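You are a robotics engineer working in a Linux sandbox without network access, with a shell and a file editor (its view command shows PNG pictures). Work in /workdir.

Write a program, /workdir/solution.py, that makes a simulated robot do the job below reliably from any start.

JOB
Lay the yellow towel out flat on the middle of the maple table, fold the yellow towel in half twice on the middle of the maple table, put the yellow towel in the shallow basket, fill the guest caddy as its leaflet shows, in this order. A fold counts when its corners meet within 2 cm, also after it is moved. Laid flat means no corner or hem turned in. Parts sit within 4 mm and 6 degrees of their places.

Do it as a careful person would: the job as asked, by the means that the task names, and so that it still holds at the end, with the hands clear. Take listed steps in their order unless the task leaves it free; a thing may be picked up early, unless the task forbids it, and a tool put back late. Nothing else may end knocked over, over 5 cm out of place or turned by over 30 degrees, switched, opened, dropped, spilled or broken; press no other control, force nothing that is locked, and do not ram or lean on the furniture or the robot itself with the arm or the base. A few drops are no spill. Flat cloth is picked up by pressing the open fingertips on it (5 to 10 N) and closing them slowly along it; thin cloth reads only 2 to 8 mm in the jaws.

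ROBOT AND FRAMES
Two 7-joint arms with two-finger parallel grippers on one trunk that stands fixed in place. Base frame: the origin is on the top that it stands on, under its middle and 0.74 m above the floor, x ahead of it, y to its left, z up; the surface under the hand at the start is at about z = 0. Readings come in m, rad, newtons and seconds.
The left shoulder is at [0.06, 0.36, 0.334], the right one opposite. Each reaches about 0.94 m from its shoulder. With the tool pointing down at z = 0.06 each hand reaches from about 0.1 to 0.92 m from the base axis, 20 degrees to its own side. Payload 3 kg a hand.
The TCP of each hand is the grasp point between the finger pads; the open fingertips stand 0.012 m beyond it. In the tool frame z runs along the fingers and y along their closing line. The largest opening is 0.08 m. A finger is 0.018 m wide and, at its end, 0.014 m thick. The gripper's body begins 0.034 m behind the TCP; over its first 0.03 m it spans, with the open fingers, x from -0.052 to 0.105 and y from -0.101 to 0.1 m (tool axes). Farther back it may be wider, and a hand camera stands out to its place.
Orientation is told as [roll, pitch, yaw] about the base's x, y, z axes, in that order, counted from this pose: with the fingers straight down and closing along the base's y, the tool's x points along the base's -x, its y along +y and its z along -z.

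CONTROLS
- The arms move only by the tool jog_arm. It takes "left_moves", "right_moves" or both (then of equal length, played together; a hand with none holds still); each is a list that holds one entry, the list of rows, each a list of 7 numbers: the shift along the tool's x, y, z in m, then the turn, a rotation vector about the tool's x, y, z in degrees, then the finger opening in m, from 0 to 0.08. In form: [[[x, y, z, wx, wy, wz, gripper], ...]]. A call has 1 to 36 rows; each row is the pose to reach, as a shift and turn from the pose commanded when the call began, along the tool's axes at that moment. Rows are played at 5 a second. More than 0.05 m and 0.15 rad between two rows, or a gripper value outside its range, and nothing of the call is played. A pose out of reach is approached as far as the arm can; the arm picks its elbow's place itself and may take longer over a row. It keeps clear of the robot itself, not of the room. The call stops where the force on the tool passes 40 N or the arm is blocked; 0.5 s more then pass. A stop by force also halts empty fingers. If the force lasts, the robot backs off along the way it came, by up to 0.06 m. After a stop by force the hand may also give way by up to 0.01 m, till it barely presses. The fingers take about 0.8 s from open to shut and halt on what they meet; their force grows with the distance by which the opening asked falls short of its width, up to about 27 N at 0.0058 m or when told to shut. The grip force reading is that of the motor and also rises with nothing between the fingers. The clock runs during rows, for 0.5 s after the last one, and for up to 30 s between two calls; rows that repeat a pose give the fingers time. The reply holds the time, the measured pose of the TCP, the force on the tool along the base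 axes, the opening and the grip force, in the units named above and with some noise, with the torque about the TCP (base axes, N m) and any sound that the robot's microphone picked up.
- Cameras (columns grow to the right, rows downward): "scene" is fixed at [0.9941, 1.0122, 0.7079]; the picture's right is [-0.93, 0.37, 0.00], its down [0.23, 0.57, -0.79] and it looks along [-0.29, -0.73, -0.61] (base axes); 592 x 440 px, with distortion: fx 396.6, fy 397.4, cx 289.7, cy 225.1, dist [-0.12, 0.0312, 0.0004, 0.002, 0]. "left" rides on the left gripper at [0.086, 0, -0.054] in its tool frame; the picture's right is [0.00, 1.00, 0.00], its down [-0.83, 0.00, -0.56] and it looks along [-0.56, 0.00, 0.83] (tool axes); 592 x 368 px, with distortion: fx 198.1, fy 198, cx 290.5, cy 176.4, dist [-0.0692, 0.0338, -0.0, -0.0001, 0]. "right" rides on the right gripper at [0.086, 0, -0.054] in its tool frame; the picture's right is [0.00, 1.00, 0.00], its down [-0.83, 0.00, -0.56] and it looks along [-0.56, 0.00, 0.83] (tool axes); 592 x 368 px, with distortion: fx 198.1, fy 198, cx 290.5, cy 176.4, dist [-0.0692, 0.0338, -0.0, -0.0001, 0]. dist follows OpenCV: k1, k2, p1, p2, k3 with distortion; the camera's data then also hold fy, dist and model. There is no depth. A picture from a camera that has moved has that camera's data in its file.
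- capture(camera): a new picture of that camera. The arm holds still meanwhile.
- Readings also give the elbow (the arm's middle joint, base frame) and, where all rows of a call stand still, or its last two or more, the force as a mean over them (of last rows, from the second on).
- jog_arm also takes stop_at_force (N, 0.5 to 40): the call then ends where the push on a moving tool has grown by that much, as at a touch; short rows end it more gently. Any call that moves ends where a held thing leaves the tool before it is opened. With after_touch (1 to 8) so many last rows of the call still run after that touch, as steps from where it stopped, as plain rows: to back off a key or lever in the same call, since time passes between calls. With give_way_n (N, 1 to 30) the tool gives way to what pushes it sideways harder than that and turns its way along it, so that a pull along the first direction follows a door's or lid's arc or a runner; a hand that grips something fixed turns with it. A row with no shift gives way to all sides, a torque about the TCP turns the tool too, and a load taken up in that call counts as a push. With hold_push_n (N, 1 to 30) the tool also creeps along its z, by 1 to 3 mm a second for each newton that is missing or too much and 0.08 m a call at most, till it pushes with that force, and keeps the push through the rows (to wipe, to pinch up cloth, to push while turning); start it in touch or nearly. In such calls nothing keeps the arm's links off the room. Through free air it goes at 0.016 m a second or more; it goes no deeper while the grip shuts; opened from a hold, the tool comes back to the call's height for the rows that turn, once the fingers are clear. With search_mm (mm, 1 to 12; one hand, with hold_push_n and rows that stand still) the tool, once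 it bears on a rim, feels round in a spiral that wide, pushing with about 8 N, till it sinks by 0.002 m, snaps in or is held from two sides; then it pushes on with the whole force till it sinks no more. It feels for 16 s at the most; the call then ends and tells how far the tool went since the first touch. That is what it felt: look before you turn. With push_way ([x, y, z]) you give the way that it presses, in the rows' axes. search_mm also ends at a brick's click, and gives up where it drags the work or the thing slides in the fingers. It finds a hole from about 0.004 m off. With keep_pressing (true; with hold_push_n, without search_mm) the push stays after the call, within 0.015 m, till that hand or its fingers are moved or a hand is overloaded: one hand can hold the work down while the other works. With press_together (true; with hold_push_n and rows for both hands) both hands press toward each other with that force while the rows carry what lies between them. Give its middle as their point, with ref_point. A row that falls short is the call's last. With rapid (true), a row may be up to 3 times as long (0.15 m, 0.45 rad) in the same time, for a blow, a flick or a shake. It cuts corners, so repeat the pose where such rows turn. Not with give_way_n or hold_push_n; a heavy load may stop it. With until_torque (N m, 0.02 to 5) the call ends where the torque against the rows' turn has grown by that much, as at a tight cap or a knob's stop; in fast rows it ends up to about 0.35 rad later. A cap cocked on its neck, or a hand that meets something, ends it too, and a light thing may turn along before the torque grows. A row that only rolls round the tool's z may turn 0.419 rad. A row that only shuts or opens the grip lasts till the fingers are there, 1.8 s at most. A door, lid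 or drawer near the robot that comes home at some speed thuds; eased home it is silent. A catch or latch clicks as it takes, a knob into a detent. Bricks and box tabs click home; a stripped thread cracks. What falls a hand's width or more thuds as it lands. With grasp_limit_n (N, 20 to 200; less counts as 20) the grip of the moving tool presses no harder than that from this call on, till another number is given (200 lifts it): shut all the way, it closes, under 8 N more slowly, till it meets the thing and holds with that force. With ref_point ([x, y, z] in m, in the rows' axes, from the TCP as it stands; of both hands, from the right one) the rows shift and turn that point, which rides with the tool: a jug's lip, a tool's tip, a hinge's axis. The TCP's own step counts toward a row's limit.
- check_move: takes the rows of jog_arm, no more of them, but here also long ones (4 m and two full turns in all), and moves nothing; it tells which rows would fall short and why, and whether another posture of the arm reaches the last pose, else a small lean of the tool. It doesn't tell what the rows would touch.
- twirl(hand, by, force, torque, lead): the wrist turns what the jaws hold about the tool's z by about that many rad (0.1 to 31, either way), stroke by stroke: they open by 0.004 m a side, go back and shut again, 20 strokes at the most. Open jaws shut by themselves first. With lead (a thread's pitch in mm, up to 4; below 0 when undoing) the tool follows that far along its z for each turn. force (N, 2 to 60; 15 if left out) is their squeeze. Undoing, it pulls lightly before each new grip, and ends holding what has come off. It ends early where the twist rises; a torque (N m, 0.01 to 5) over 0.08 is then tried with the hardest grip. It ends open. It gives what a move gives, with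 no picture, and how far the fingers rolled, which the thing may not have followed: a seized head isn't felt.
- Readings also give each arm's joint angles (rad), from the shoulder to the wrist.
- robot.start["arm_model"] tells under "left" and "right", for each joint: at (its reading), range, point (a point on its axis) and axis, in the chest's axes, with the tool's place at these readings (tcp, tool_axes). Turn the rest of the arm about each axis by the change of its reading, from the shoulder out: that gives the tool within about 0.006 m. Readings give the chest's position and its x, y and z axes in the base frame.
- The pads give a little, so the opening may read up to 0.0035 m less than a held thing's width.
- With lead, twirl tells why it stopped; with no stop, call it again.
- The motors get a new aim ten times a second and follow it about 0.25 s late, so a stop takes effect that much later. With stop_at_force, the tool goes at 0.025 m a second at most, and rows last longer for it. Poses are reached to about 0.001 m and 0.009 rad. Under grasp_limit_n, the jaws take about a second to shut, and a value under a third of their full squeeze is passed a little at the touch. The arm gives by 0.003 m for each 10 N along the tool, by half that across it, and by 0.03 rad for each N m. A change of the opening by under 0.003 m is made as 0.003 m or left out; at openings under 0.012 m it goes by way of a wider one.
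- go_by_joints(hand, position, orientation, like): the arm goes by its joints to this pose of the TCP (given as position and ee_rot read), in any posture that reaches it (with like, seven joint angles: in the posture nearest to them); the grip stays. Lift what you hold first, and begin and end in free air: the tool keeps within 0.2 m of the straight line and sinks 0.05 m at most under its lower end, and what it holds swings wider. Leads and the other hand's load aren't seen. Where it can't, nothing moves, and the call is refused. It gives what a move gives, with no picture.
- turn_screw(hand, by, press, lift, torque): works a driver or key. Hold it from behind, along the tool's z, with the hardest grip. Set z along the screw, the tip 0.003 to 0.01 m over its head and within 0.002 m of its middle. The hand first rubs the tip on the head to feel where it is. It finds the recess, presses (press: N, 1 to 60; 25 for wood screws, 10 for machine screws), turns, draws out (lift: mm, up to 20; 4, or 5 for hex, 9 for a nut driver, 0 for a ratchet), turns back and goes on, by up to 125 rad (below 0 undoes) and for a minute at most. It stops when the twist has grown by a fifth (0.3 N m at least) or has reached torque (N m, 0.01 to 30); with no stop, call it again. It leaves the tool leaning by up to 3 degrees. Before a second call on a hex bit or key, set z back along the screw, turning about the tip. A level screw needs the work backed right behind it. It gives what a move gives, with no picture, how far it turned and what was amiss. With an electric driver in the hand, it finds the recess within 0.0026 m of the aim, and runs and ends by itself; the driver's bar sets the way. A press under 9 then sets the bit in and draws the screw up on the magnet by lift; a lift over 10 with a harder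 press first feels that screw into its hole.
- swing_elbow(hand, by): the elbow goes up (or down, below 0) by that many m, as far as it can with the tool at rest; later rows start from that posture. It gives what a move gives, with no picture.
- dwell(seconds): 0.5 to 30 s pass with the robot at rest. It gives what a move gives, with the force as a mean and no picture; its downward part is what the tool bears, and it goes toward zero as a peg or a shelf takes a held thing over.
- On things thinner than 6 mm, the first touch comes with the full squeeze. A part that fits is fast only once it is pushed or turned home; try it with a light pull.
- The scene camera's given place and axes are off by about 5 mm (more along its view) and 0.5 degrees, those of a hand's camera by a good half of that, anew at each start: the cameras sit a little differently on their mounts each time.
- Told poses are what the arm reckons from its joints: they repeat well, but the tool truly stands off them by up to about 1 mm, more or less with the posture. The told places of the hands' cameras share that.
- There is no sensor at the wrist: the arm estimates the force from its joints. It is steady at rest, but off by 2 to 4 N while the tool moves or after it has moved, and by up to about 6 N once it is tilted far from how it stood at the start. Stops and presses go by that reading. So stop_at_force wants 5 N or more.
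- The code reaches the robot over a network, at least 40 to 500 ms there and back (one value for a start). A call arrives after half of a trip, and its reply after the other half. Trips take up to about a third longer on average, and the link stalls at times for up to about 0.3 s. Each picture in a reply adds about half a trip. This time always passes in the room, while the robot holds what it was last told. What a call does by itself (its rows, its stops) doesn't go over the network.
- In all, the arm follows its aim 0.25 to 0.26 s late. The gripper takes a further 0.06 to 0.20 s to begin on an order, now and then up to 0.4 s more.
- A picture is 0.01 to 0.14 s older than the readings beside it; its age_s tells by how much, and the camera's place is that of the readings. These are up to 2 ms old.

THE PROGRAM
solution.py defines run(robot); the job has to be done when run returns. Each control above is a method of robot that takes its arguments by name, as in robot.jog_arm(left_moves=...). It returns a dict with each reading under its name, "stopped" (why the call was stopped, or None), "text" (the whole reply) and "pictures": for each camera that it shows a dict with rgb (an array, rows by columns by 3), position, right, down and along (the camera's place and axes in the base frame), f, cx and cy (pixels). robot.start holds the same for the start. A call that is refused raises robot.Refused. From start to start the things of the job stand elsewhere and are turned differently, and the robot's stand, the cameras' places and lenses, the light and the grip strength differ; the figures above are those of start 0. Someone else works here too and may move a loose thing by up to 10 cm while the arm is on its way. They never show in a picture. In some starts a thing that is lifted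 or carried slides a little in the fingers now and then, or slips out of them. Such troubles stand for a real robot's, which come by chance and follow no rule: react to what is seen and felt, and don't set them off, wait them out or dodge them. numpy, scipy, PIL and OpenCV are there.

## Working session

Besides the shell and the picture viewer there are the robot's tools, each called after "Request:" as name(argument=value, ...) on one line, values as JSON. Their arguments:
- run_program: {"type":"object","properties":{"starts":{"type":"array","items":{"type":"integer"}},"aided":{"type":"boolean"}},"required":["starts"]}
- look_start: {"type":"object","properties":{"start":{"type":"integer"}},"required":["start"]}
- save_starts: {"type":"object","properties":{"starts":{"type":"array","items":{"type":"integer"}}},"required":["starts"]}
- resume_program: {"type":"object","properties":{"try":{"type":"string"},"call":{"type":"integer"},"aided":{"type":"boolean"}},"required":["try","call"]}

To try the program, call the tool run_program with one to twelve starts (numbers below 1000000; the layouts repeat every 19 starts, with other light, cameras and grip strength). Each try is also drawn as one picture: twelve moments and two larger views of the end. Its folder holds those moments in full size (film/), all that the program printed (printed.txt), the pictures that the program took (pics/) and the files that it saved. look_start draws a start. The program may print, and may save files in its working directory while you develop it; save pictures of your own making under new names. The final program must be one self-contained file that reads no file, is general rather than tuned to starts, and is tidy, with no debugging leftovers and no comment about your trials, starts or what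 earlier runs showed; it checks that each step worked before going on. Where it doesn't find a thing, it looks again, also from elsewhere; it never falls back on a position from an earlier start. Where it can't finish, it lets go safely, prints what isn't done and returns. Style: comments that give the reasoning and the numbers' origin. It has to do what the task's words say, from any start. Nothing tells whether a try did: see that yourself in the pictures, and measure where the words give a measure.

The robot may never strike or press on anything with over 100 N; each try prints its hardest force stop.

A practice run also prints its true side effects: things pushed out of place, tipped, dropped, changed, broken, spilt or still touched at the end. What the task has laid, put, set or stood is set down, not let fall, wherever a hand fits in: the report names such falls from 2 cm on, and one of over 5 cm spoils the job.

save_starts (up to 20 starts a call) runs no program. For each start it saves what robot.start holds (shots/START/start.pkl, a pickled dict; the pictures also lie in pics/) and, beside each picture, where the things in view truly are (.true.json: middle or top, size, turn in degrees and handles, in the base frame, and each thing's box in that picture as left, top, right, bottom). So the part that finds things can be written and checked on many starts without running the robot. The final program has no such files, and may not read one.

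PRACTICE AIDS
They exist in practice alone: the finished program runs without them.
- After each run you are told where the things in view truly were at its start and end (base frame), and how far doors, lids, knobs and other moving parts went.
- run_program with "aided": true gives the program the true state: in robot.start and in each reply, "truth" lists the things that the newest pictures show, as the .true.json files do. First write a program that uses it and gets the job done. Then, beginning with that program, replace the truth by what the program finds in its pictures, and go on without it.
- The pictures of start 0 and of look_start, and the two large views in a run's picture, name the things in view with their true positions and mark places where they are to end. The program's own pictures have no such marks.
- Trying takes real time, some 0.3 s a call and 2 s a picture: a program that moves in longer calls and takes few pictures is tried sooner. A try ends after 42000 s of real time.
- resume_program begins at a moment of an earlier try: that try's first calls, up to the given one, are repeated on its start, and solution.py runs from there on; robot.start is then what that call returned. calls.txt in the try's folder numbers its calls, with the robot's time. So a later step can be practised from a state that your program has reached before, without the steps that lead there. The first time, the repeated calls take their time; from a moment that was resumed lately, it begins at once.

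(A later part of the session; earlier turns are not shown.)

```bash
cd /workdir; grep "^S \|^smooth" runs/077_*/log.txt | sed 's/runs.077_start//; s/.log.txt//' | cut -c1-132
```

```text
1403:S start out -12   0   0 -11 | along   5  -1   1  13 | z   3   4  10  20 | gap 18 | in 286 158 tcp 302.6 w 39.8 45.6 open 0.28 t
1403:S pinch out -13   0   0 -14 | along   3  -1   1  13 | z   3   5  13  20 | gap 20 | in  92  70 tcp 25.5 w 19.0 17.7 open 0.18 t=
1403:S drag  out -23  -1   1 -14 | along   8   0   0  10 | z  11  12  17  28 | gap 25 | in  97  70 tcp 45.1 w 18.0 15.6 open 0.18 t=
1403:S back  out -22  -1   1 -13 | along   8   0   0  10 | z  11  11  17  28 | gap 24 | in  97  70 tcp 44.8 w 18.0 15.6 open 0.18 t=
1403:S back  out -22  -1   1 -13 | along   8  -1   1  11 | z  11  11  17  28 | gap 23 | in  97  70 tcp 44.4 w 18.0 15.6 open 0.17 t=
1403:S down  out -22  -1   1 -14 | along   8   0   0  11 | z  11  11  17  28 | gap 24 | in  96  70 tcp 40.0 w 18.0 15.6 open 0.18 t=
1403:S open  out -21  -1   1 -14 | along   8  -1   1  12 | z  11  11  17  29 | gap 23 | in  97 101 tcp 116.4 w 79.6 79.9 open 0.26 t
1403:smooth [5.9,-2.1] 15.98 13.01 ledge 15
1403:S again out -20  -1   1 -12 | along  10  -1   1  13 | z  11  11  17  29 | gap 23 | in 364 -35 tcp 302.6 w 79.6 45.9 open 0.26 t
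1403:S pinch out -22  -1   1 -15 | along   8  -1   1  12 | z  10  11  17  27 | gap 24 | in  89  71 tcp 33.3 w 18.4 19.7 open 0.16 t=
1403:S drag  out -25  -2   2 -15 | along   9   0   0  11 | z  11  11  16  28 | gap 28 | in  93  70 tcp 43.5 w 18.0 18.4 open 0.16 t=
1403:S down  out -26  -1   1 -15 | along  10   0   0  10 | z  11  11  17  29 | gap 28 | in  93  71 tcp 37.8 w 18.0 18.4 open 0.17 t=
1403:S open  out -24  -1   1 -14 | along  11   0   0  11 | z  11  11  16  28 | gap 28 | in  89 102 tcp 115.1 w 79.9 79.9 open 0.26 t
1403:smooth [3.7,-2.7] 16.29 2.949 ledge 17
1404:S start out -16  -2   2 -12 | along   9   1  -1  12 | z   3   4  12  19 | gap 21 | in 291 157 tcp 302.7 w 40.0 45.9 open 0.28 t
1404:S pinch out -17  -2   2 -15 | along   6   1  -1   9 | z   3   9  16  28 | gap 20 | in  94  68 tcp 26.8 w 17.3 20.0 open 0.17 t=
1404:S drag  out -11  -2   2 -16 | along   2   1  -1  13 | z  11  15  20  27 | gap 22 | in  92  74 tcp 45.2 w 16.0 18.0 open 0.17 t=
1404:S back  out -11  -2   2 -15 | along   2   1  -1  13 | z  11  15  22  27 | gap 22 | in  92  72 tcp 45.5 w 16.0 18.0 open 0.17 t=
1404:S back  out -11  -2   2 -15 | along   2   1  -1  13 | z  11  15  22  27 | gap 22 | in  92  73 tcp 45.6 w 16.0 18.0 open 0.17 t=
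1404:S down  out -10  -1   1 -16 | along   2   1  -1  13 | z  11  15  21  28 | gap 22 | in  92  74 tcp 39.4 w 16.0 18.0 open 0.17 t=
1404:S open  out -10  -1   1 -15 | along   2   1  -1  11 | z  11  15  21  28 | gap 20 | in  91 104 tcp 116.4 w 79.9 79.9 open 0.27 t
1404:smooth [6.3,-3.3] 12.93 4.522 ledge 18
1404:S again out -11  -1   1 -15 | along   2   1  -1  11 | z  11  15  21  28 | gap 20 | in 370 -84 tcp 302.9 w 79.9 45.0 open 0.27 t
1404:S pinch out -10  -1   1 -17 | along  -1   0   0   7 | z  11  16  23  29 | gap 19 | in  96  64 tcp 34.0 w 16.6 18.2 open 0.17 t=
1404:S drag  out  -6  -1   1 -18 | along  -1   1  -1  12 | z  11  16  22  26 | gap 23 | in  94  69 tcp 45.1 w 16.2 17.3 open 0.16 t=
1404:S down  out  -5  -1   1 -18 | along  -1   1  -1  13 | z  11  16  23  27 | gap 24 | in  93  71 tcp 38.4 w 16.2 17.3 open 0.17 t=
1404:S open  out  -6   0   0 -16 | along  -1   2  -2  13 | z  11  16  23  28 | gap 22 | in  93 103 tcp 116.1 w 79.9 79.9 open 0.26 t
1404:smooth [6.5,-7.5] 14.88 4.628 ledge 17
1405:S start out -10  -1   1 -13 | along   1  -1   1  11 | z   3   7  12  21 | gap 18 | in 292 159 tcp 302.4 w 40.5 45.6 open 0.28 t
1405:S pinch out -10   0   0 -13 | along   1  -2   2   9 | z   3   8  14  23 | gap 17 | in  95  65 tcp 25.1 w 17.9 19.0 open 0.17 t=
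1405:S drag  out  -3   0   0 -15 | along   2  -1   1   9 | z  11  16  21  29 | gap 18 | in  96  71 tcp 44.5 w 16.8 16.0 open 0.18 t=
1405:S back  out  -4   0   0 -15 | along   1  -1   1   9 | z  11  16  21  29 | gap 18 | in  96  71 tcp 44.2 w 16.8 16.0 open 0.18 t=
1405:S back  out  -4   0   0 -14 | along   2  -1   1  10 | z  11  16  21  29 | gap 18 | in  95  71 tcp 44.1 w 16.8 16.0 open 0.17 t=
1405:S down  out  -4   0   0 -18 | along   2  -1   1   9 | z  11  16  21  33 | gap 21 | in  97  71 tcp 36.4 w 16.8 16.0 open 0.18 t=
1405:S open  out  -4   0   0 -16 | along   2  -1   1  10 | z  11  15  21  31 | gap 19 | in  96 102 tcp 116.0 w 79.9 80.1 open 0.26 t
1405:smooth [6.0,-9.0] 13.78 13.39 ledge 17
1405:S again out  -4  -1   1 -16 | along   2  -1   1  11 | z  11  15  21  31 | gap 19 | in 377 -57 tcp 303.2 w 79.9 45.1 open 0.26 t
1405:S pinch out  -4   0   0 -18 | along   2  -2   2   9 | z  10  15  20  28 | gap 21 | in  92  59 tcp 33.4 w 21.4 20.6 open 0.16 t=
1405:S drag  out  -8  -1   1 -12 | along   4  -2   2   8 | z  11  16  21  27 | gap 15 | in  97  55 tcp 43.6 w 21.3 19.9 open 0.16 t=
1405:S down  out  -8   0   0 -13 | along   3  -2   2   8 | z  10  14  19  24 | gap 16 | in  97  56 tcp 37.3 w 21.3 19.9 open 0.16 t=
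1405:S open  out  -8   0   0 -15 | along   3  -2   2   9 | z  11  15  20  33 | gap 18 | in  98  85 tcp 115.8 w 80.1 79.7 open 0.27 t
1405:smooth [4.5,-5.7] 13.87 -4.096 ledge 17
1406:S start out -15  -1   1  -1 | along   4   0   0   6 | z   3   4   9  20 | gap 16 | in 271 146 tcp 303.1 w 40.0 45.7 open 0.27 t
1406:S pinch out -17  -1   1  -5 | along   1  -1   1   4 | z   3   6  12  26 | gap 18 | in  96  61 tcp 26.2 w 17.3 17.0 open 0.16 t=
1406:S drag  out -22   0   0  -4 | along   2  -2   2   6 | z  13  11  16  26 | gap 22 | in  97  62 tcp 45.7 w 16.5 16.5 open 0.16 t=
1406:S back  out -23   0   0  -3 | along   1  -2   2   5 | z  12  11  16  26 | gap 23 | in  97  61 tcp 44.1 w 16.5 16.5 open 0.16 t=
1406:S back  out -22   0   0  -2 | along   2  -2   2   4 | z  12  11  16  26 | gap 22 | in  97  61 tcp 44.9 w 16.5 16.5 open 0.15 t=
1406:S down  out -23   0   0  -3 | along   1  -2   2   4 | z  11  11  16  26 | gap 23 | in  96  62 tcp 38.2 w 16.5 16.5 open 0.16 t=
1406:S open  out -22  -1   1  -5 | along   5  -1   1   6 | z  12  11  16  29 | gap 22 | in  92  97 tcp 115.5 w 80.0 79.5 open 0.27 t
1406:smooth [4.4,1.3] 10.49 -0.5674 ledge 8
1406:S again out -22   0   0  -5 | along   4  -1   1   6 | z  12  11  16  29 | gap 22 | in 356 -68 tcp 302.8 w 80.0 45.5 open 0.27 t
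1406:S pinch out -22   0   0  -7 | along   1  -2   2   6 | z  10  11  16  26 | gap 22 | in  98  64 tcp 32.9 w 17.3 17.3 open 0.16 t=
1406:S drag  out -24   0   0  -9 | along   2  -3   3   5 | z  11  11  16  27 | gap 24 | in  99  66 tcp 43.6 w 16.8 17.3 open 0.17 t=
1406:S down  out -25   0   0 -10 | along   2  -2   2   6 | z  10  11  16  29 | gap 25 | in  98  68 tcp 37.0 w 16.8 17.3 open 0.17 t=
1406:S open  out -24   0   0 -11 | along   5  -2   2   6 | z  11  11  16  32 | gap 25 | in  97 101 tcp 115.3 w 79.5 80.0 open 0.26 t
1406:smooth [3.9,0.9] 10.87 1.343 ledge 13
1407:S start out -12  -1   1 -13 | along   2  -1   1  12 | z   3  10  16  20 | gap 18 | in 288 159 tcp 302.8 w 40.2 45.8 open 0.28 t
1407:S pinch out -12   0   0 -10 | along   1  -1   1   9 | z   2   9  15  17 | gap 14 | in  93  59 tcp 25.7 w 18.5 16.6 open 0.17 t=
1407:S drag  out -11  -1   1 -15 | along   2  -1   1  10 | z  11  19  25  28 | gap 18 | in  92  71 tcp 45.3 w 17.3 14.8 open 0.18 t=
1407:S back  out -11  -1   1 -14 | along   2  -1   1  11 | z  11  19  25  28 | gap 17 | in  92  70 tcp 45.0 w 17.3 14.8 open 0.17 t=
1407:S back  out -11  -1   1 -14 | along   2  -1   1  11 | z  11  19  25  28 | gap 17 | in  92  70 tcp 44.6 w 17.3 14.8 open 0.18 t=
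1407:S down  out -11   0   0 -15 | along   3  -1   1  12 | z  11  19  25  28 | gap 20 | in  91  71 tcp 38.8 w 17.2 14.7 open 0.18 t=
1407:S open  out -11   0   0 -14 | along   3  -1   1  12 | z  11  19  25  28 | gap 19 | in  90 104 tcp 116.3 w 79.7 80.0 open 0.26 t
1407:smooth [4.7,-1.8] 11.96 4.95 ledge 18
1407:S again out -11   0   0 -15 | along   2  -1   1  11 | z  11  19  25  28 | gap 19 | in 349 -83 tcp 302.8 w 79.7 46.0 open 0.26 t
1407:S pinch out -10   1  -1 -16 | along   2  -1   1  10 | z  10  16  23  26 | gap 20 | in  93  56 tcp 33.0 w 18.5 18.5 open 0.17 t=
1407:S drag  out  -4   0   0 -14 | along   1  -1   1   9 | z  11  19  25  27 | gap 17 | in  97  55 tcp 43.0 w 17.8 17.5 open 0.15 t=
1407:S down  out  -4   0   0 -14 | along   0  -1   1   8 | z  11  17  23  26 | gap 17 | in  97  55 tcp 38.6 w 17.8 17.5 open 0.15 t=
1407:S open  out  -5   0   0 -15 | along   1  -1   1   9 | z  11  19  25  28 | gap 18 | in  98  86 tcp 116.5 w 80.0 80.0 open 0.25 t
1407:smooth [5.5,-11.9] 12.41 0.8445 ledge 17
1408:S start out -11  -3   3 -14 | along  -2   3  -3   8 | z   3   8  12  23 | gap 21 | in 296 144 tcp 303.2 w 40.0 46.2 open 0.28 t
1408:S pinch out -11  -3   3 -13 | along  -4   3  -3   5 | z   3   9  15  25 | gap 18 | in  96  65 tcp 26.1 w 16.6 16.6 open 0.17 t=
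1408:S drag  out  -5   0   0 -14 | along   0   2  -2   8 | z  11  17  23  29 | gap 17 | in  96  69 tcp 46.9 w 15.5 15.2 open 0.17 t=
1408:S back  out  -6   0   0 -14 | along  -1   2  -2   8 | z  11  17  23  30 | gap 17 | in  96  70 tcp 45.8 w 15.5 15.2 open 0.16 t=
1408:S back  out  -5   0   0 -14 | along   0   2  -2   8 | z  11  17  23  30 | gap 17 | in  96  69 tcp 45.8 w 15.5 15.2 open 0.17 t=
1408:S down  out  -6   0   0 -16 | along   0   2  -2   8 | z  11  17  22  31 | gap 19 | in  96  71 tcp 40.0 w 15.5 15.2 open 0.17 t=
1408:S open  out  -6  -1   1 -15 | along   0   1  -1   8 | z  11  17  23  32 | gap 18 | in  97 102 tcp 116.6 w 79.9 79.9 open 0.26 t
1408:smooth [4.0,-5.9] 12.38 7.294 ledge 17
1408:S again out  -6  -1   1 -15 | along   0   1  -1   7 | z  11  17  23  32 | gap 18 | in 361 -71 tcp 302.6 w 79.9 45.9 open 0.26 t
1408:S pinch out  -5  -1   1 -15 | along  -1   1  -1   5 | z  11  17  23  32 | gap 17 | in  96  59 tcp 34.9 w 17.4 16.3 open 0.16 t=
1408:S drag  out  -3   0   0 -13 | along  -1   1  -1   4 | z  11  17  23  29 | gap 14 | in 102  55 tcp 45.8 w 15.2 15.9 open 0.16 t=
1408:S down  out  -3   0   0 -15 | along  -2   2  -2   4 | z  11  17  23  31 | gap 16 | in 102  55 tcp 40.5 w 15.2 15.9 open 0.16 t=
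1408:S open  out  -4   0   0 -15 | along  -2   1  -1   6 | z  11  17  22  31 | gap 17 | in 102  89 tcp 117.0 w 79.9 79.9 open 0.25 t
1408:smooth [0.4,-7.9] 20.62 3.083 ledge 17
1409:S start out -16   0   0 -15 | along   6   0   0  12 | z   3   6  12  20 | gap 20 | in 281 165 tcp 303.2 w 40.0 45.9 open 0.28 t
1409:S pinch out -16  -1   1 -17 | along   4   0   0  10 | z   3   7  13  20 | gap 20 | in  95  69 tcp 25.2 w 14.8 15.5 open 0.19 t=
1409:S drag  out -22   0   0 -17 | along   7  -1   1   6 | z  11  15  20  28 | gap 23 | in 102  69 tcp 44.1 w 14.4 13.7 open 0.18 t=
1409:S back  out -22   0   0 -16 | along   8  -1   1   7 | z  11  14  20  29 | gap 23 | in 101  69 tcp 44.0 w 14.4 13.7 open 0.17 t=
1409:S back  out -21   0   0 -17 | along   7   0   0   7 | z  11  15  20  29 | gap 23 | in 101  69 tcp 43.5 w 14.4 13.7 open 0.18 t=
1409:S down  out -21   0   0 -18 | along   6  -1   1   7 | z  11  14  20  32 | gap 22 | in 102  68 tcp 37.8 w 14.4 13.7 open 0.18 t=
1409:S open  out -21   0   0 -16 | along   8  -1   1   9 | z  11  13  19  29 | gap 23 | in 100 102 tcp 116.5 w 79.9 79.9 open 0.25 t
1409:smooth [3.0,-4.4] 12.57 12.37 ledge 17
1409:S again out -20   0   0 -15 | along  10  -1   1  10 | z  11  13  19  29 | gap 23 | in 377 -33 tcp 303.2 w 79.9 45.9 open 0.25 t
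1409:S pinch out -22   0   0 -16 | along   6   0   0   6 | z  10  13  18  30 | gap 23 | in  94  65 tcp 32.8 w 16.6 17.0 open 0.17 t=
1409:S drag  out -22   0   0 -17 | along   8  -1   1   8 | z  11  14  19  28 | gap 23 | in  95  70 tcp 43.2 w 15.9 16.6 open 0.17 t=
1409:S down  out -22   0   0 -17 | along   8  -1   1   8 | z  11  13  19  29 | gap 23 | in  96  71 tcp 36.9 w 15.9 16.6 open 0.17 t=
1409:S open  out -22  -1   1 -15 | along   9  -1   1   8 | z  11  12  18  29 | gap 24 | in  94 103 tcp 115.5 w 79.5 79.9 open 0.26 t
1409:smooth [2.1,-0.6] 21.13 2.699 ledge 18
1410:S start out -10   0   0  -9 | along   3  -1   1  12 | z   3   5  12  21 | gap 16 | in 281 162 tcp 302.8 w 40.3 46.6 open 0.28 t
1410:S pinch out -10   1  -1 -12 | along   2  -2   2  10 | z   3   6  16  23 | gap 18 | in  94  65 tcp 25.6 w 18.1 18.5 open 0.16 t=
1410:S drag  out  -4   0   0 -12 | along   3  -2   2   8 | z  11  13  20  28 | gap 17 | in  97  69 tcp 44.8 w 17.0 17.4 open 0.16 t=
1410:S back  out  -5   1  -1 -11 | along   4  -2   2  10 | z  11  13  20  28 | gap 17 | in  96  67 tcp 44.5 w 17.0 17.4 open 0.16 t=
1410:S back  out  -5   1  -1 -12 | along   4  -2   2  10 | z  11  13  20  28 | gap 17 | in  95  68 tcp 43.5 w 17.0 17.4 open 0.16 t=
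1410:S down  out  -5   1  -1 -13 | along   4  -2   2  11 | z  11  14  21  30 | gap 19 | in  94  68 tcp 39.3 w 17.0 17.4 open 0.16 t=
1410:S open  out  -5   1  -1 -11 | along   3  -2   2  11 | z  11  13  20  30 | gap 18 | in  94 100 tcp 117.0 w 79.5 79.9 open 0.27 t
1410:smooth [5.6,-3.6] 11.43 3.844 ledge 15
1410:S again out  -5   1  -1 -12 | along   3  -2   2  10 | z  11  13  20  30 | gap 18 | in 355 -89 tcp 302.9 w 79.5 45.9 open 0.27 t
1410:S pinch out  -5   2  -2  -9 | along   2  -2   2   7 | z  10  14  21  26 | gap 14 | in  95  58 tcp 33.8 w 18.9 18.9 open 0.16 t=
1410:S drag  out  -5   1  -1 -14 | along   2  -2   2  10 | z  11  15  21  27 | gap 20 | in  98  60 tcp 45.0 w 16.3 18.1 open 0.16 t=
1410:S down  out  -5   1  -1 -14 | along   2  -2   2  10 | z  11  15  21  29 | gap 20 | in  98  62 tcp 38.7 w 16.3 18.1 open 0.15 t=
1410:S open  out  -5   0   0 -15 | along   2  -2   2  13 | z  11  15  20  30 | gap 21 | in  94  99 tcp 117.1 w 79.9 79.9 open 0.26 t
1410:smooth [5.0,-6.0] 12.05 3.984 ledge 17
1411:S start out -16  -3   3  -1 | along   6  -1   1   3 | z   3   8  13  19 | gap 20 | in 289 144 tcp 303.2 w 39.8 46.3 open 0.27 t
1411:S pinch out -13  -3   3  -3 | along   4   0   0   0 | z   4  13  19  28 | gap 16 | in  96  60 tcp 25.8 w 18.7 17.7 open 0.16 t=
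1411:S drag  out  -8   0   0  -7 | along   4   1  -1   0 | z  12  18  24  32 | gap 9 | in  98  67 tcp 44.6 w 17.7 16.4 open 0.16 t=4
1411:S back  out  -7   0   0  -8 | along   4   1  -1   3 | z  12  18  24  33 | gap 9 | in  98  64 tcp 45.4 w 17.7 16.4 open 0.16 t=4
1411:S back  out  -7   0   0  -8 | along   4   1  -1   3 | z  12  18  24  33 | gap 9 | in  98  65 tcp 45.0 w 17.7 16.4 open 0.16 t=4
1411:S down  out  -7   0   0  -8 | along   5   1  -1   2 | z  13  19  24  35 | gap 9 | in  97  67 tcp 39.5 w 17.7 16.4 open 0.16 t=4
1411:S open  out  -8   0   0 -10 | along   5   1  -1   3 | z  11  17  23  28 | gap 11 | in  95 102 tcp 116.0 w 80.1 79.6 open 0.27 t
1411:smooth [4.6,-1.6] 10.3 7.132 ledge 12
1411:S again out  -8   0   0 -10 | along   5   1  -1   3 | z  11  17  23  28 | gap 11 | in 361 -64 tcp 303.2 w 80.1 45.5 open 0.27 t
1411:S pinch out  -8   0   0 -13 | along   5   1  -1   2 | z  11  19  25  31 | gap 14 | in  99  62 tcp 32.6 w 17.2 16.6 open 0.17 t=
1411:S drag  out  -5   0   0 -17 | along   4   1  -1   4 | z  12  18  23  30 | gap 18 | in 100  70 tcp 43.7 w 16.6 15.9 open 0.17 t=
1411:S down  out  -5   0   0 -19 | along   4   1  -1   6 | z  12  18  23  28 | gap 20 | in  99  71 tcp 36.6 w 16.6 15.9 open 0.17 t=
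1411:S open  out  -5   0   0 -16 | along   5   1  -1   6 | z  12  18  23  29 | gap 18 | in  97 104 tcp 115.3 w 80.1 80.1 open 0.26 t
1411:smooth [5.7,-5.5] 14.66 9.434 ledge 17
```

```bash
cd /workdir; for s in 1400 1401; do echo == $s; grep -v "merit\|^S \|^basket\|^slide" runs/077_start$s/log.txt | cut -c1-150 | head -64; done; grep -B3 -A3 "do not meet" runs/077_start1408/log.txt | cut -c1-160
```

```text
== 1400
room 0.1705 0.734 (array([0.542, 0.408]), -3.0) (array([ 0.444, -0.171]), 89.0) (array([ 0.63 , -0.152]), 110.0) [0.326,0.625] [0.606,0.873]
towel plan [0.577,0.208] 0.2278 0.06029
look t=46/43 a0.32 198x188@529,182,114 f51 [[521,118,3],[420,210,16],[491,224,40],[593,85,3]] 0.32 
 pinched m1 [452.9,215.5,20.6,9.0,-187.0]
 hangs 0.4525
trailed t=78/124 a1.34 1423x126@634,855,80 f116 [[577,345,5],[550,434,224],[585,467,159],[543,141,3]] 0.24 
 pinched m1 [528.6,178.7,16.4,7.0,107.3]
SHORT stopped in row 3 (right hand): the held thing left the tool; the commanded pose is now the measured one [0.528,0.178,0.079,0.529,0.179,0.146] [0
Trouble: stopped in row 3 (right hand): the held thing left the tool; the commanded pose is now the measured one. 
trailed t=100/210 a1.31 1402x134@631,845,81 f124 [[579,349,4],[550,434,224],[580,470,159],[535,141,3]] 0.23 
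 pinched m2 [535.7,184.6,16.7,6.1,-28.3]
 taut 0.3425 0.3848 0.4525 0.0074 0.0042
look t=131/318 a0.51 325x218@665,225,53 f119 [[488,175,10],[649,439,3],[687,387,3],[663,21,3]] 0.51 
 hem -3.713 [0.684,0.025] [0.714,0.397] True True
 by hem 0.5052 False
 pinched m1 [699.5,363.5,19.1,9.0,-4.6] [666.2,65.9,15.7,8.0,-4.5]
 taut 0.258 0.2894 0.39 0.0067 0.007
look t=163/390 a0.82 374x247@542,200,93 f26 [[464,21,3],[469,312,3],[623,357,6],[632,29,3]] 0.8 
 hem -6.872 [0.431,0.005] [0.411,0.353] True True
 by hem 0.8151 True
 pinched m1 [427.2,315.9,17.1,7.0,3.1] [443.8,43.3,17.4,7.4,3.4]
 taut 0.2339 0.2744 0.39 0.0064 0.0074
look t=198/458 a0.88 402x259@574,234,85 f75 [[471,68,10],[523,311,3],[721,430,3],[682,22,8]] 0.87 
 hem -7.94 [0.676,0.018] [0.716,0.42] True True
 by hem 0.8802 False
 pinched m1 [698.8,383.8,17.3,8.3,-5.9] [670.8,61.8,15.2,7.0,-5.6]
 taut 0.2839 0.3113 0.39 0.0035 0.0061
look t=232/511 a0.97 408x273@557,212,90 f29 [[430,14,3],[441,428,3],[671,409,3],[697,13,5]] 0.96 
 hem -8.072 [0.428,0.01] [0.439,0.421] True True
 by hem 0.9687 True
 pinched m1 [448.8,383.3,16.6,6.4,-1.6] [437.5,53.7,15.4,4.5,-1.3]
SHORT stopped in row 3 (left hand): the held thing left the tool; the commanded pose is now the measured one [0.448,0.386,0.07,0.449,0.383,0.117] [0.4
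Trouble: stopped in row 3 (left hand): the held thing left the tool; the commanded pose is now the measured one. 
look t=256/549 a0.98 413x269@555,204,89 f12 [[423,5,3],[428,405,3],[694,415,3],[687,1,6]] 0.97 
look t=258/551 a0.99 415x270@555,204,89 f12 [[423,5,3],[428,405,3],[694,415,3],[687,1,6]] 0.97 
look t=262/555 a0.99 414x271@563,210,89 f13 [[423,5,3],[428,405,3],[694,415,3],[687,1,6]] 0.97 
check 1 [6.6,-1.6] 12.26 [0.559,0.207] 88.97 ledge False
 pinched m2 [674.1,201.6,17.5,6.4,-181.6] [445.5,208.8,16.6,9.3,-1.5]
  lifted 0.0058 0.009
  laid 0.0058 0.0064
look t=301/652 a0.50 275x206@606,165,87 f7 [[701,27,8],[689,25,4],[716,297,4],[717,302,12]] 0.5 GAP2 [12,2] [1,5]
look t=309/658 a0.50 276x206@615,172,88 f9 [[701,27,8],[689,25,4],[716,297,4],[717,302,12]] 0.5 GAP2 [12,2] [1,5]
check 2 [5.1,-1.3] 8.024 [0.61,0.169] 87.42 ledge 1
 pinched m1 [692.4,161.2,21.7,8.3,-182.9] [531.2,169.8,20.8,8.0,-2.7]
  lifted 0.0058 0.008
  laid 0.0058 0.007
look t=345/758 a0.33 220x188@656,125,88 f58 [[706,238,8],[798,92,-8],[792,88,-23],[704,241,3]] 0.36 GAP2 [2,-3] [6,4]
look t=349/762 a0.33 222x189@666,132,89 f56 [[706,238,8],[798,92,-8],[792,88,-23],[704,241,3]] 0.36 GAP2 [2,-3] [6,4]
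check 4 [14.9,50.9] 56.88 [0.661,0.129] 88.28 ledge 3
Trouble: the towel's corners do not meet. 
look t=353/767 a0.33 220x188@656,125,88 f57 [[706,238,8],[798,92,-8],[792,88,-23],[704,241,3]] 0.36 GAP2 [2,-3] [6,4]
look t=358/772 a0.33 222x189@666,132,89 f56 [[706,238,8],[798,92,-8],[792,88,-23],[704,241,3]] 0.36 GAP2 [2,-3] [6,4]
check 4 [15.2,50.7] 56.5 [0.661,0.129] 88.26 ledge 3
Trouble: the towel's corners do not meet. 
Trouble: the towel's corners do not meet. 
look t=364/778 a0.37 232x196@658,121,88 f59 [[706,238,8],[798,92,-8],[792,88,-23],[704,241,3]] 0.36 GAP2 [2,-3] [6,4]
 pinched m1 [594.3,208.5,19.3,7.4,-44.0]
 hangs 0.4193
look t=401/913 a0.35 360x106@560,304,90 f27 [[625,406,3],[538,123,7],[507,149,3],[542,513,4]] 0.35 
 pinched m1 [542.2,141.9,17.3,6.7,-105.6]
 hangs 0.4863
trailed t=432/1007 a1.86 1452x205@607,870,81 f196 [[545,338,6],[557,429,263],[564,443,4],[503,108,8]] 0.37 
 pinched m1 [497.4,152.9,18.1,8.0,97.6]
 taut 0.3763 0.3963 0.4863 0.0026 0.0038
== 1401
room 0.2718 0.742 (array([0.477, 0.559]), 4.0) (array([ 0.451, -0.086]), 94.0) (array([ 0.636, -0.044]), 105.0) [0.3,0.773] [0.588,1.013]
towel plan [0.585,0.313] 0.3332 0.1487
look t=53/46 a0.29 209x161@548,279,72 f33 [[521,218,3],[447,337,4],[510,342,41],[593,185,3]] 0.29 
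 pinched m1 [525.3,367.4,18.8,4.2,-60.6]
 hangs 0.4628
trailed t=81/102 a0.90 1296x59@616,856,78 f129 [[492,215,18],[529,573,13],[565,496,226],[573,261,15]] 0.32 
 pinched m1 [520.4,256.2,19.0,8.1,54.1]
 taut 0.3528 0.4592 0.4628 0.0039 0.0062
look t=114/171 a0.60 460x183@627,323,87 f93 [[700,72,16],[515,426,4],[748,547,8],[532,230,3]] 0.6 
 hem -6.681 [0.7,0.072] [0.517,0.423] True True
 by hem 0.597 True
 pinched m1 [552.1,398.9,16.7,6.2,27.3] [684.3,115.4,18.4,7.6,28.2]
 taut 0.2716 0.3046 0.39 0.0042 0.0036
look t=148/260 a0.83 414x225@552,316,87 f22 [[637,108,15],[618,475,14],[459,534,3],[459,133,3]] 0.83 
 hem -6.736 [0.668,0.101] [0.664,0.509] True True
 by hem 0.834 False
 pinched m1 [653.4,471.7,18.5,8.1,0.3] [655.8,140.7,20.1,9.0,0.8]
 taut 0.2916 0.3253 0.39 0.0073 0.0078
look t=182/340 a0.85 415x228@589,313,86 f17 [[671,104,14],[654,507,11],[495,531,3],[465,117,3]] 0.83 
 hem -8.21 [0.465,0.117] [0.496,0.528] True True
 by hem 0.8545 True
 pinched m1 [506.0,488.2,15.9,6.7,-4.7] [483.4,158.0,16.0,7.0,-4.1]
 taut 0.2906 0.3225 0.39 0.0059 0.0059
look t=218/406 a1.00 406x278@592,311,90 f17 [[718,103,3],[721,520,3],[451,515,3],[462,137,3]] 0.98 
 hem -7.574 [0.721,0.108] [0.719,0.516] True True
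 by hem 0.9964 False
 pinched m1 [711.4,473.9,16.1,6.7,0.1] [711.0,145.1,17.9,7.3,0.5]
 taut 0.2887 0.322 0.39 0.0062 0.0039
look t=256/470 a0.99 410x276@560,316,90 f35 [[697,115,3],[671,496,3],[429,529,3],[430,111,3]] 0.97 
 hem -8.221 [0.433,0.111] [0.429,0.522] True True
 by hem 0.9874 True
 pinched m1 [441.1,485.9,15.9,0.0,0.8] [442.8,149.5,15.8,7.3,0.9]
Trouble: a pinch came up empty. 
look t=285/510 a0.99 409x274@561,314,90 f11 [[697,114,3],[696,520,6],[426,513,3],[430,113,3]] 0.98 
look t=286/512 a1.00 411x275@561,314,90 f11 [[697,114,3],[696,520,6],[426,513,3],[430,113,3]] 0.98 
look t=292/517 a1.00 411x275@558,314,90 f12 [[697,114,3],[696,520,6],[426,513,3],[430,113,3]] 0.98 
check 1 [3.2,3.2] 11.21 [0.559,0.314] 89.58 ledge False
 pinched m2 [677.2,306.8,16.6,6.2,-181.5] [442.9,315.8,17.7,5.9,-0.7]
  lifted 0.0045 0.0056
  laid 0.0045 0.0039
look t=333/620 a0.53 294x208@626,268,94 f30 [[702,426,3],[731,381,3],[700,110,6],[741,158,3]] 0.54 GAP2 [0,0] [-41,-48]
look t=338/625 a0.54 293x209@624,267,93 f30 [[702,426,3],[731,381,3],[700,110,6],[741,158,3]] 0.54 GAP2 [0,0] [-41,-48]
check 2 [18.3,2.9] 30.28 [0.625,0.268] 93.46 ledge 2
Trouble: the towel's corners do not meet. 
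look t=343/629 a0.53 294x209@627,267,93 f30 [[702,426,3],[731,381,3],[700,110,6],[741,158,3]] 0.54 GAP2 [0,0] [-41,-48]
look t=348/634 a0.54 293x209@623,267,93 f31 [[702,426,3],[731,381,3],[700,110,6],[741,158,3]] 0.54 GAP2 [0,0] [-41,-48]
check 2 [18.2,3.1] 30.43 [0.625,0.267] 93.08 ledge 1
Trouble: the towel's corners do not meet. 
look t=354/640 a0.53 292x208@627,268,94 f29 [[702,426,3],[731,381,3],[700,110,6],[741,158,3]] 0.54 GAP2 [0,0] [-41,-48]
look t=359/645 a0.54 293x209@624,268,93 f30 [[702,426,3],[731,381,3],[700,110,6],[741,158,3]] 0.54 GAP2 [0,0] [-41,-48]
check 2 [17.4,2.7] 29.45 [0.625,0.268] 93.61 ledge 1
Trouble: the towel's corners do not meet. 
Trouble: the towel's corners do not meet. 
look t=364/651 a0.55 296x211@628,267,94 f30 [[702,426,3],[731,381,3],[700,110,6],[741,158,3]] 0.54 GAP2 [0,0] [-41,-48]
 pinched m1 [547.6,378.6,18.9,6.7,-39.0]
 hangs 0.3662
look t=400/738 a0.33 303x137@575,386,79 f61 [[606,493,3],[568,428,3],[550,222,9],[558,266,9]] 0.33 
 pinched m1 [572.5,259.0,17.6,6.2,-117.5]
 hangs 0.4723
trailed t=432/849 a1.17 1216x101@628,847,81 f63 [[612,210,3],[500,516,31],[557,559,236],[589,355,3]] 0.35 
 pinched m1 [585.1,244.9,17.4,6.4,77.5]
 taut 0.3623 0.4714 0.4723 0.005 0.0042
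look t=463/966 a0.52 481x150@610,338,91 f104 [[670,82,8],[513,396,17],[663,594,3],[523,225,3]] 0.52 
 pinched m1 [552.9,395.3,16.9,0.0,-178.9]
look t=324/628 a0.26 209x145@644,237,87 f15 [[710,328,3],[718,333,8],[724,326,12],[707,338,23]] 0.28 GAP4 21
look t=328/633 a0.26 209x146@642,237,86 f16 [[710,328,3],[718,333,8],[724,326,12],[707,338,23]] 0.28 GAP4 21
check 4 [1.6,7.9] 15.11 [0.643,0.237] 86.43 ledge 14
Trouble: the towel's corners do not meet. 
look t=334/638 a0.26 208x146@644,238,86 f14 [[710,328,3],[718,333,8],[724,326,12],[707,338,23]] 0.28 GAP4 21
look t=339/642 a0.27 209x146@642,237,86 f15 [[710,328,3],[718,333,8],[724,326,12],[707,338,23]] 0.28 GAP4 21
check 4 [1.3,8.0] 14.49 [0.643,0.237] 86.29 ledge 15
```

```bash
cd /workdir; ls; wc -l src/*; cat build.py; cat dev/m_back.py
```

```text
build.py
dev
pics
runs
shots
solution.py
src
start0
v
  289 src/1_core.py
  448 src/2_vision.py
   57 src/3_common.py
  168 src/4_room.py
  494 src/5_towel.py
  289 src/6_caddy.py
   37 src/7_job.py
 1782 total
"""python3 build.py final | python3 build.py dev/m_xxx.py (development main)"""
import sys,glob,re
parts=[open(f).read() for f in sorted(glob.glob('/workdir/src/*.py'))]
s='\n'.join(parts)
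if sys.argv[1]=='final':
    s=''.join(l for l in s.splitlines(True) if not l.rstrip().endswith('#DBG'))
else:
    s+=open('/workdir/dev/dbg.py').read()
    if sys.argv[1]!='debug': s+='\n\n'+open('/workdir/'+sys.argv[1]).read()
compile(s,'solution.py','exec')
open('/workdir/solution.py','w').write(s)
import symtable,builtins,ast
top=symtable.symtable(s,'s','exec'); known={x.get_name() for x in top.get_symbols() if x.is_assigned() or x.is_imported() or x.is_namespace()}|set(dir(builtins))
used=set()
def walk(t):
    for x in t.get_symbols():
        if x.is_referenced() and (x.is_global() or t is top):
            used.add(x.get_name())
            if x.get_name() not in known: print('UNDEFINED',x.get_name(),'in',t.get_name())
    for c in t.get_children(): walk(c)
walk(top)
tree=ast.parse(s); attrs={n.attr for n in ast.walk(tree) if isinstance(n,ast.Attribute)}
defs={n.name for c in ast.walk(tree) if isinstance(c,ast.ClassDef) for n in c.body if isinstance(n,ast.FunctionDef)}
stored={n.attr for n in ast.walk(tree) if isinstance(n,ast.Attribute) and isinstance(n.ctx,ast.Store)}
for n in ast.walk(tree):
    if isinstance(n,ast.Attribute) and isinstance(n.value,ast.Name) and n.value.id in('self','robot') and n.attr not in defs|stored|{'middle','angle','half','start'}: print('UNKNOWN attr',n.attr,n.lineno)
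if sys.argv[1]=='final': print('unused',known-used-set(dir(builtins))-{'run'},{d for d in defs-attrs if not d.startswith('__')})
print(len(s.splitlines()),'lines')
_CAP=620
Filling.run=lambda self:None
Room.return_caddy=lambda self:None
Room.return_basket=lambda self:None
def _unpinch(self,kind,ahead,rear):
    robot,rows=self.robot,{}
    for hand in HANDS:
        point,axes,shut=robot.point(hand),robot.axes(hand),robot.width(hand)
        grips=np.r_[np.linspace(shut+0.003,kind.opening,9),kind.opening]; turn=kind.opening-rear
        rows[hand]=[Pose(point,axes,0.0)]*4+[Pose(point+at(ahead,0)*(turn-shut-abs(g-turn))/2,axes,g) for g in grips]
    robot.play(rows,hold_push_n=kind.push)
    self.lift(HANDS,0.09)
def _cycle(self,box,crease,floor,back):
    robot,kind,basket=self.robot,STACK[4],self.room.basket
    right=np.interp(self.room.y_mid,[0.08,0.33],[2,20]); lean=max(24-right,10),right
    span,aim=2*box.half[0]-0.05,nearest(basket.angle,90,180)
    line=box.middle+(box.half[1]-kind.opening/2-0.007)*way(crease)
    stack(self,'start' if not floor else 'again',crease)
    self.pinch(back_to_back(line,kind.z+floor,span,crease-90,lean),kind,way(crease))
    stack(self,'pinch',crease)
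    low=max(robot.point(hand)[2] for hand in HANDS)+BASKET_FLOOR-floor+0.002
    def over(*path): return [back_to_back(basket.middle+u*way(aim-90),z,span,aim,lean) for u,z in path]
    self.together([back_to_back(line,0.15+floor,span,crease-90,lean)],step=0.025)
    self.together(over((0.16,0.15),(0.12,0.12)),step=0.03)
    self.together(over((0.06,0.085),(0.025,0.06),(0.0,low+0.01),(-0.033-back,low+0.008)),step=0.014)
    self.ends=self.ends+aim+90-crease
    stack(self,'drag ',aim+90)
    if back:
        for u in (-0.033-back/2,-0.033):
            self.together(over((u,low+0.008)),step=0.003); stack(self,'back ',aim+90)
    self.together(over((-0.033,low)),step=0.004); stack(self,'down ',aim+90)
    if not all(map(self.holds,HANDS)): raise Trouble("the towel slid out of the fingers")
    _unpinch(self,kind,way(aim+90),0.04)
    stack(self,'open ',aim+90)
    z=BASKET_FLOOR+4*LAYER-0.003
    new,flaw,pictures=self.measure(basket.middle,z,25); crease=nearest(new.angle+90,aim+90,180)
    note('smooth',(new.half-self.box.half)*2000,flaw*1000,(new.middle-basket.middle)@way(aim-90)*1000,'ledge',ledge(pictures,new,crease+180,z)*1000)
    return new,crease
def _stow(self):
    box=self.box=self.inspect(4)
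    box,crease=_cycle(self,box,box.angle+90,0,0.014)
    _cycle(self,box,crease,BASKET_FLOOR,0)
Towel.stow=_stow
Towel.check_stowed=lambda self:None
```

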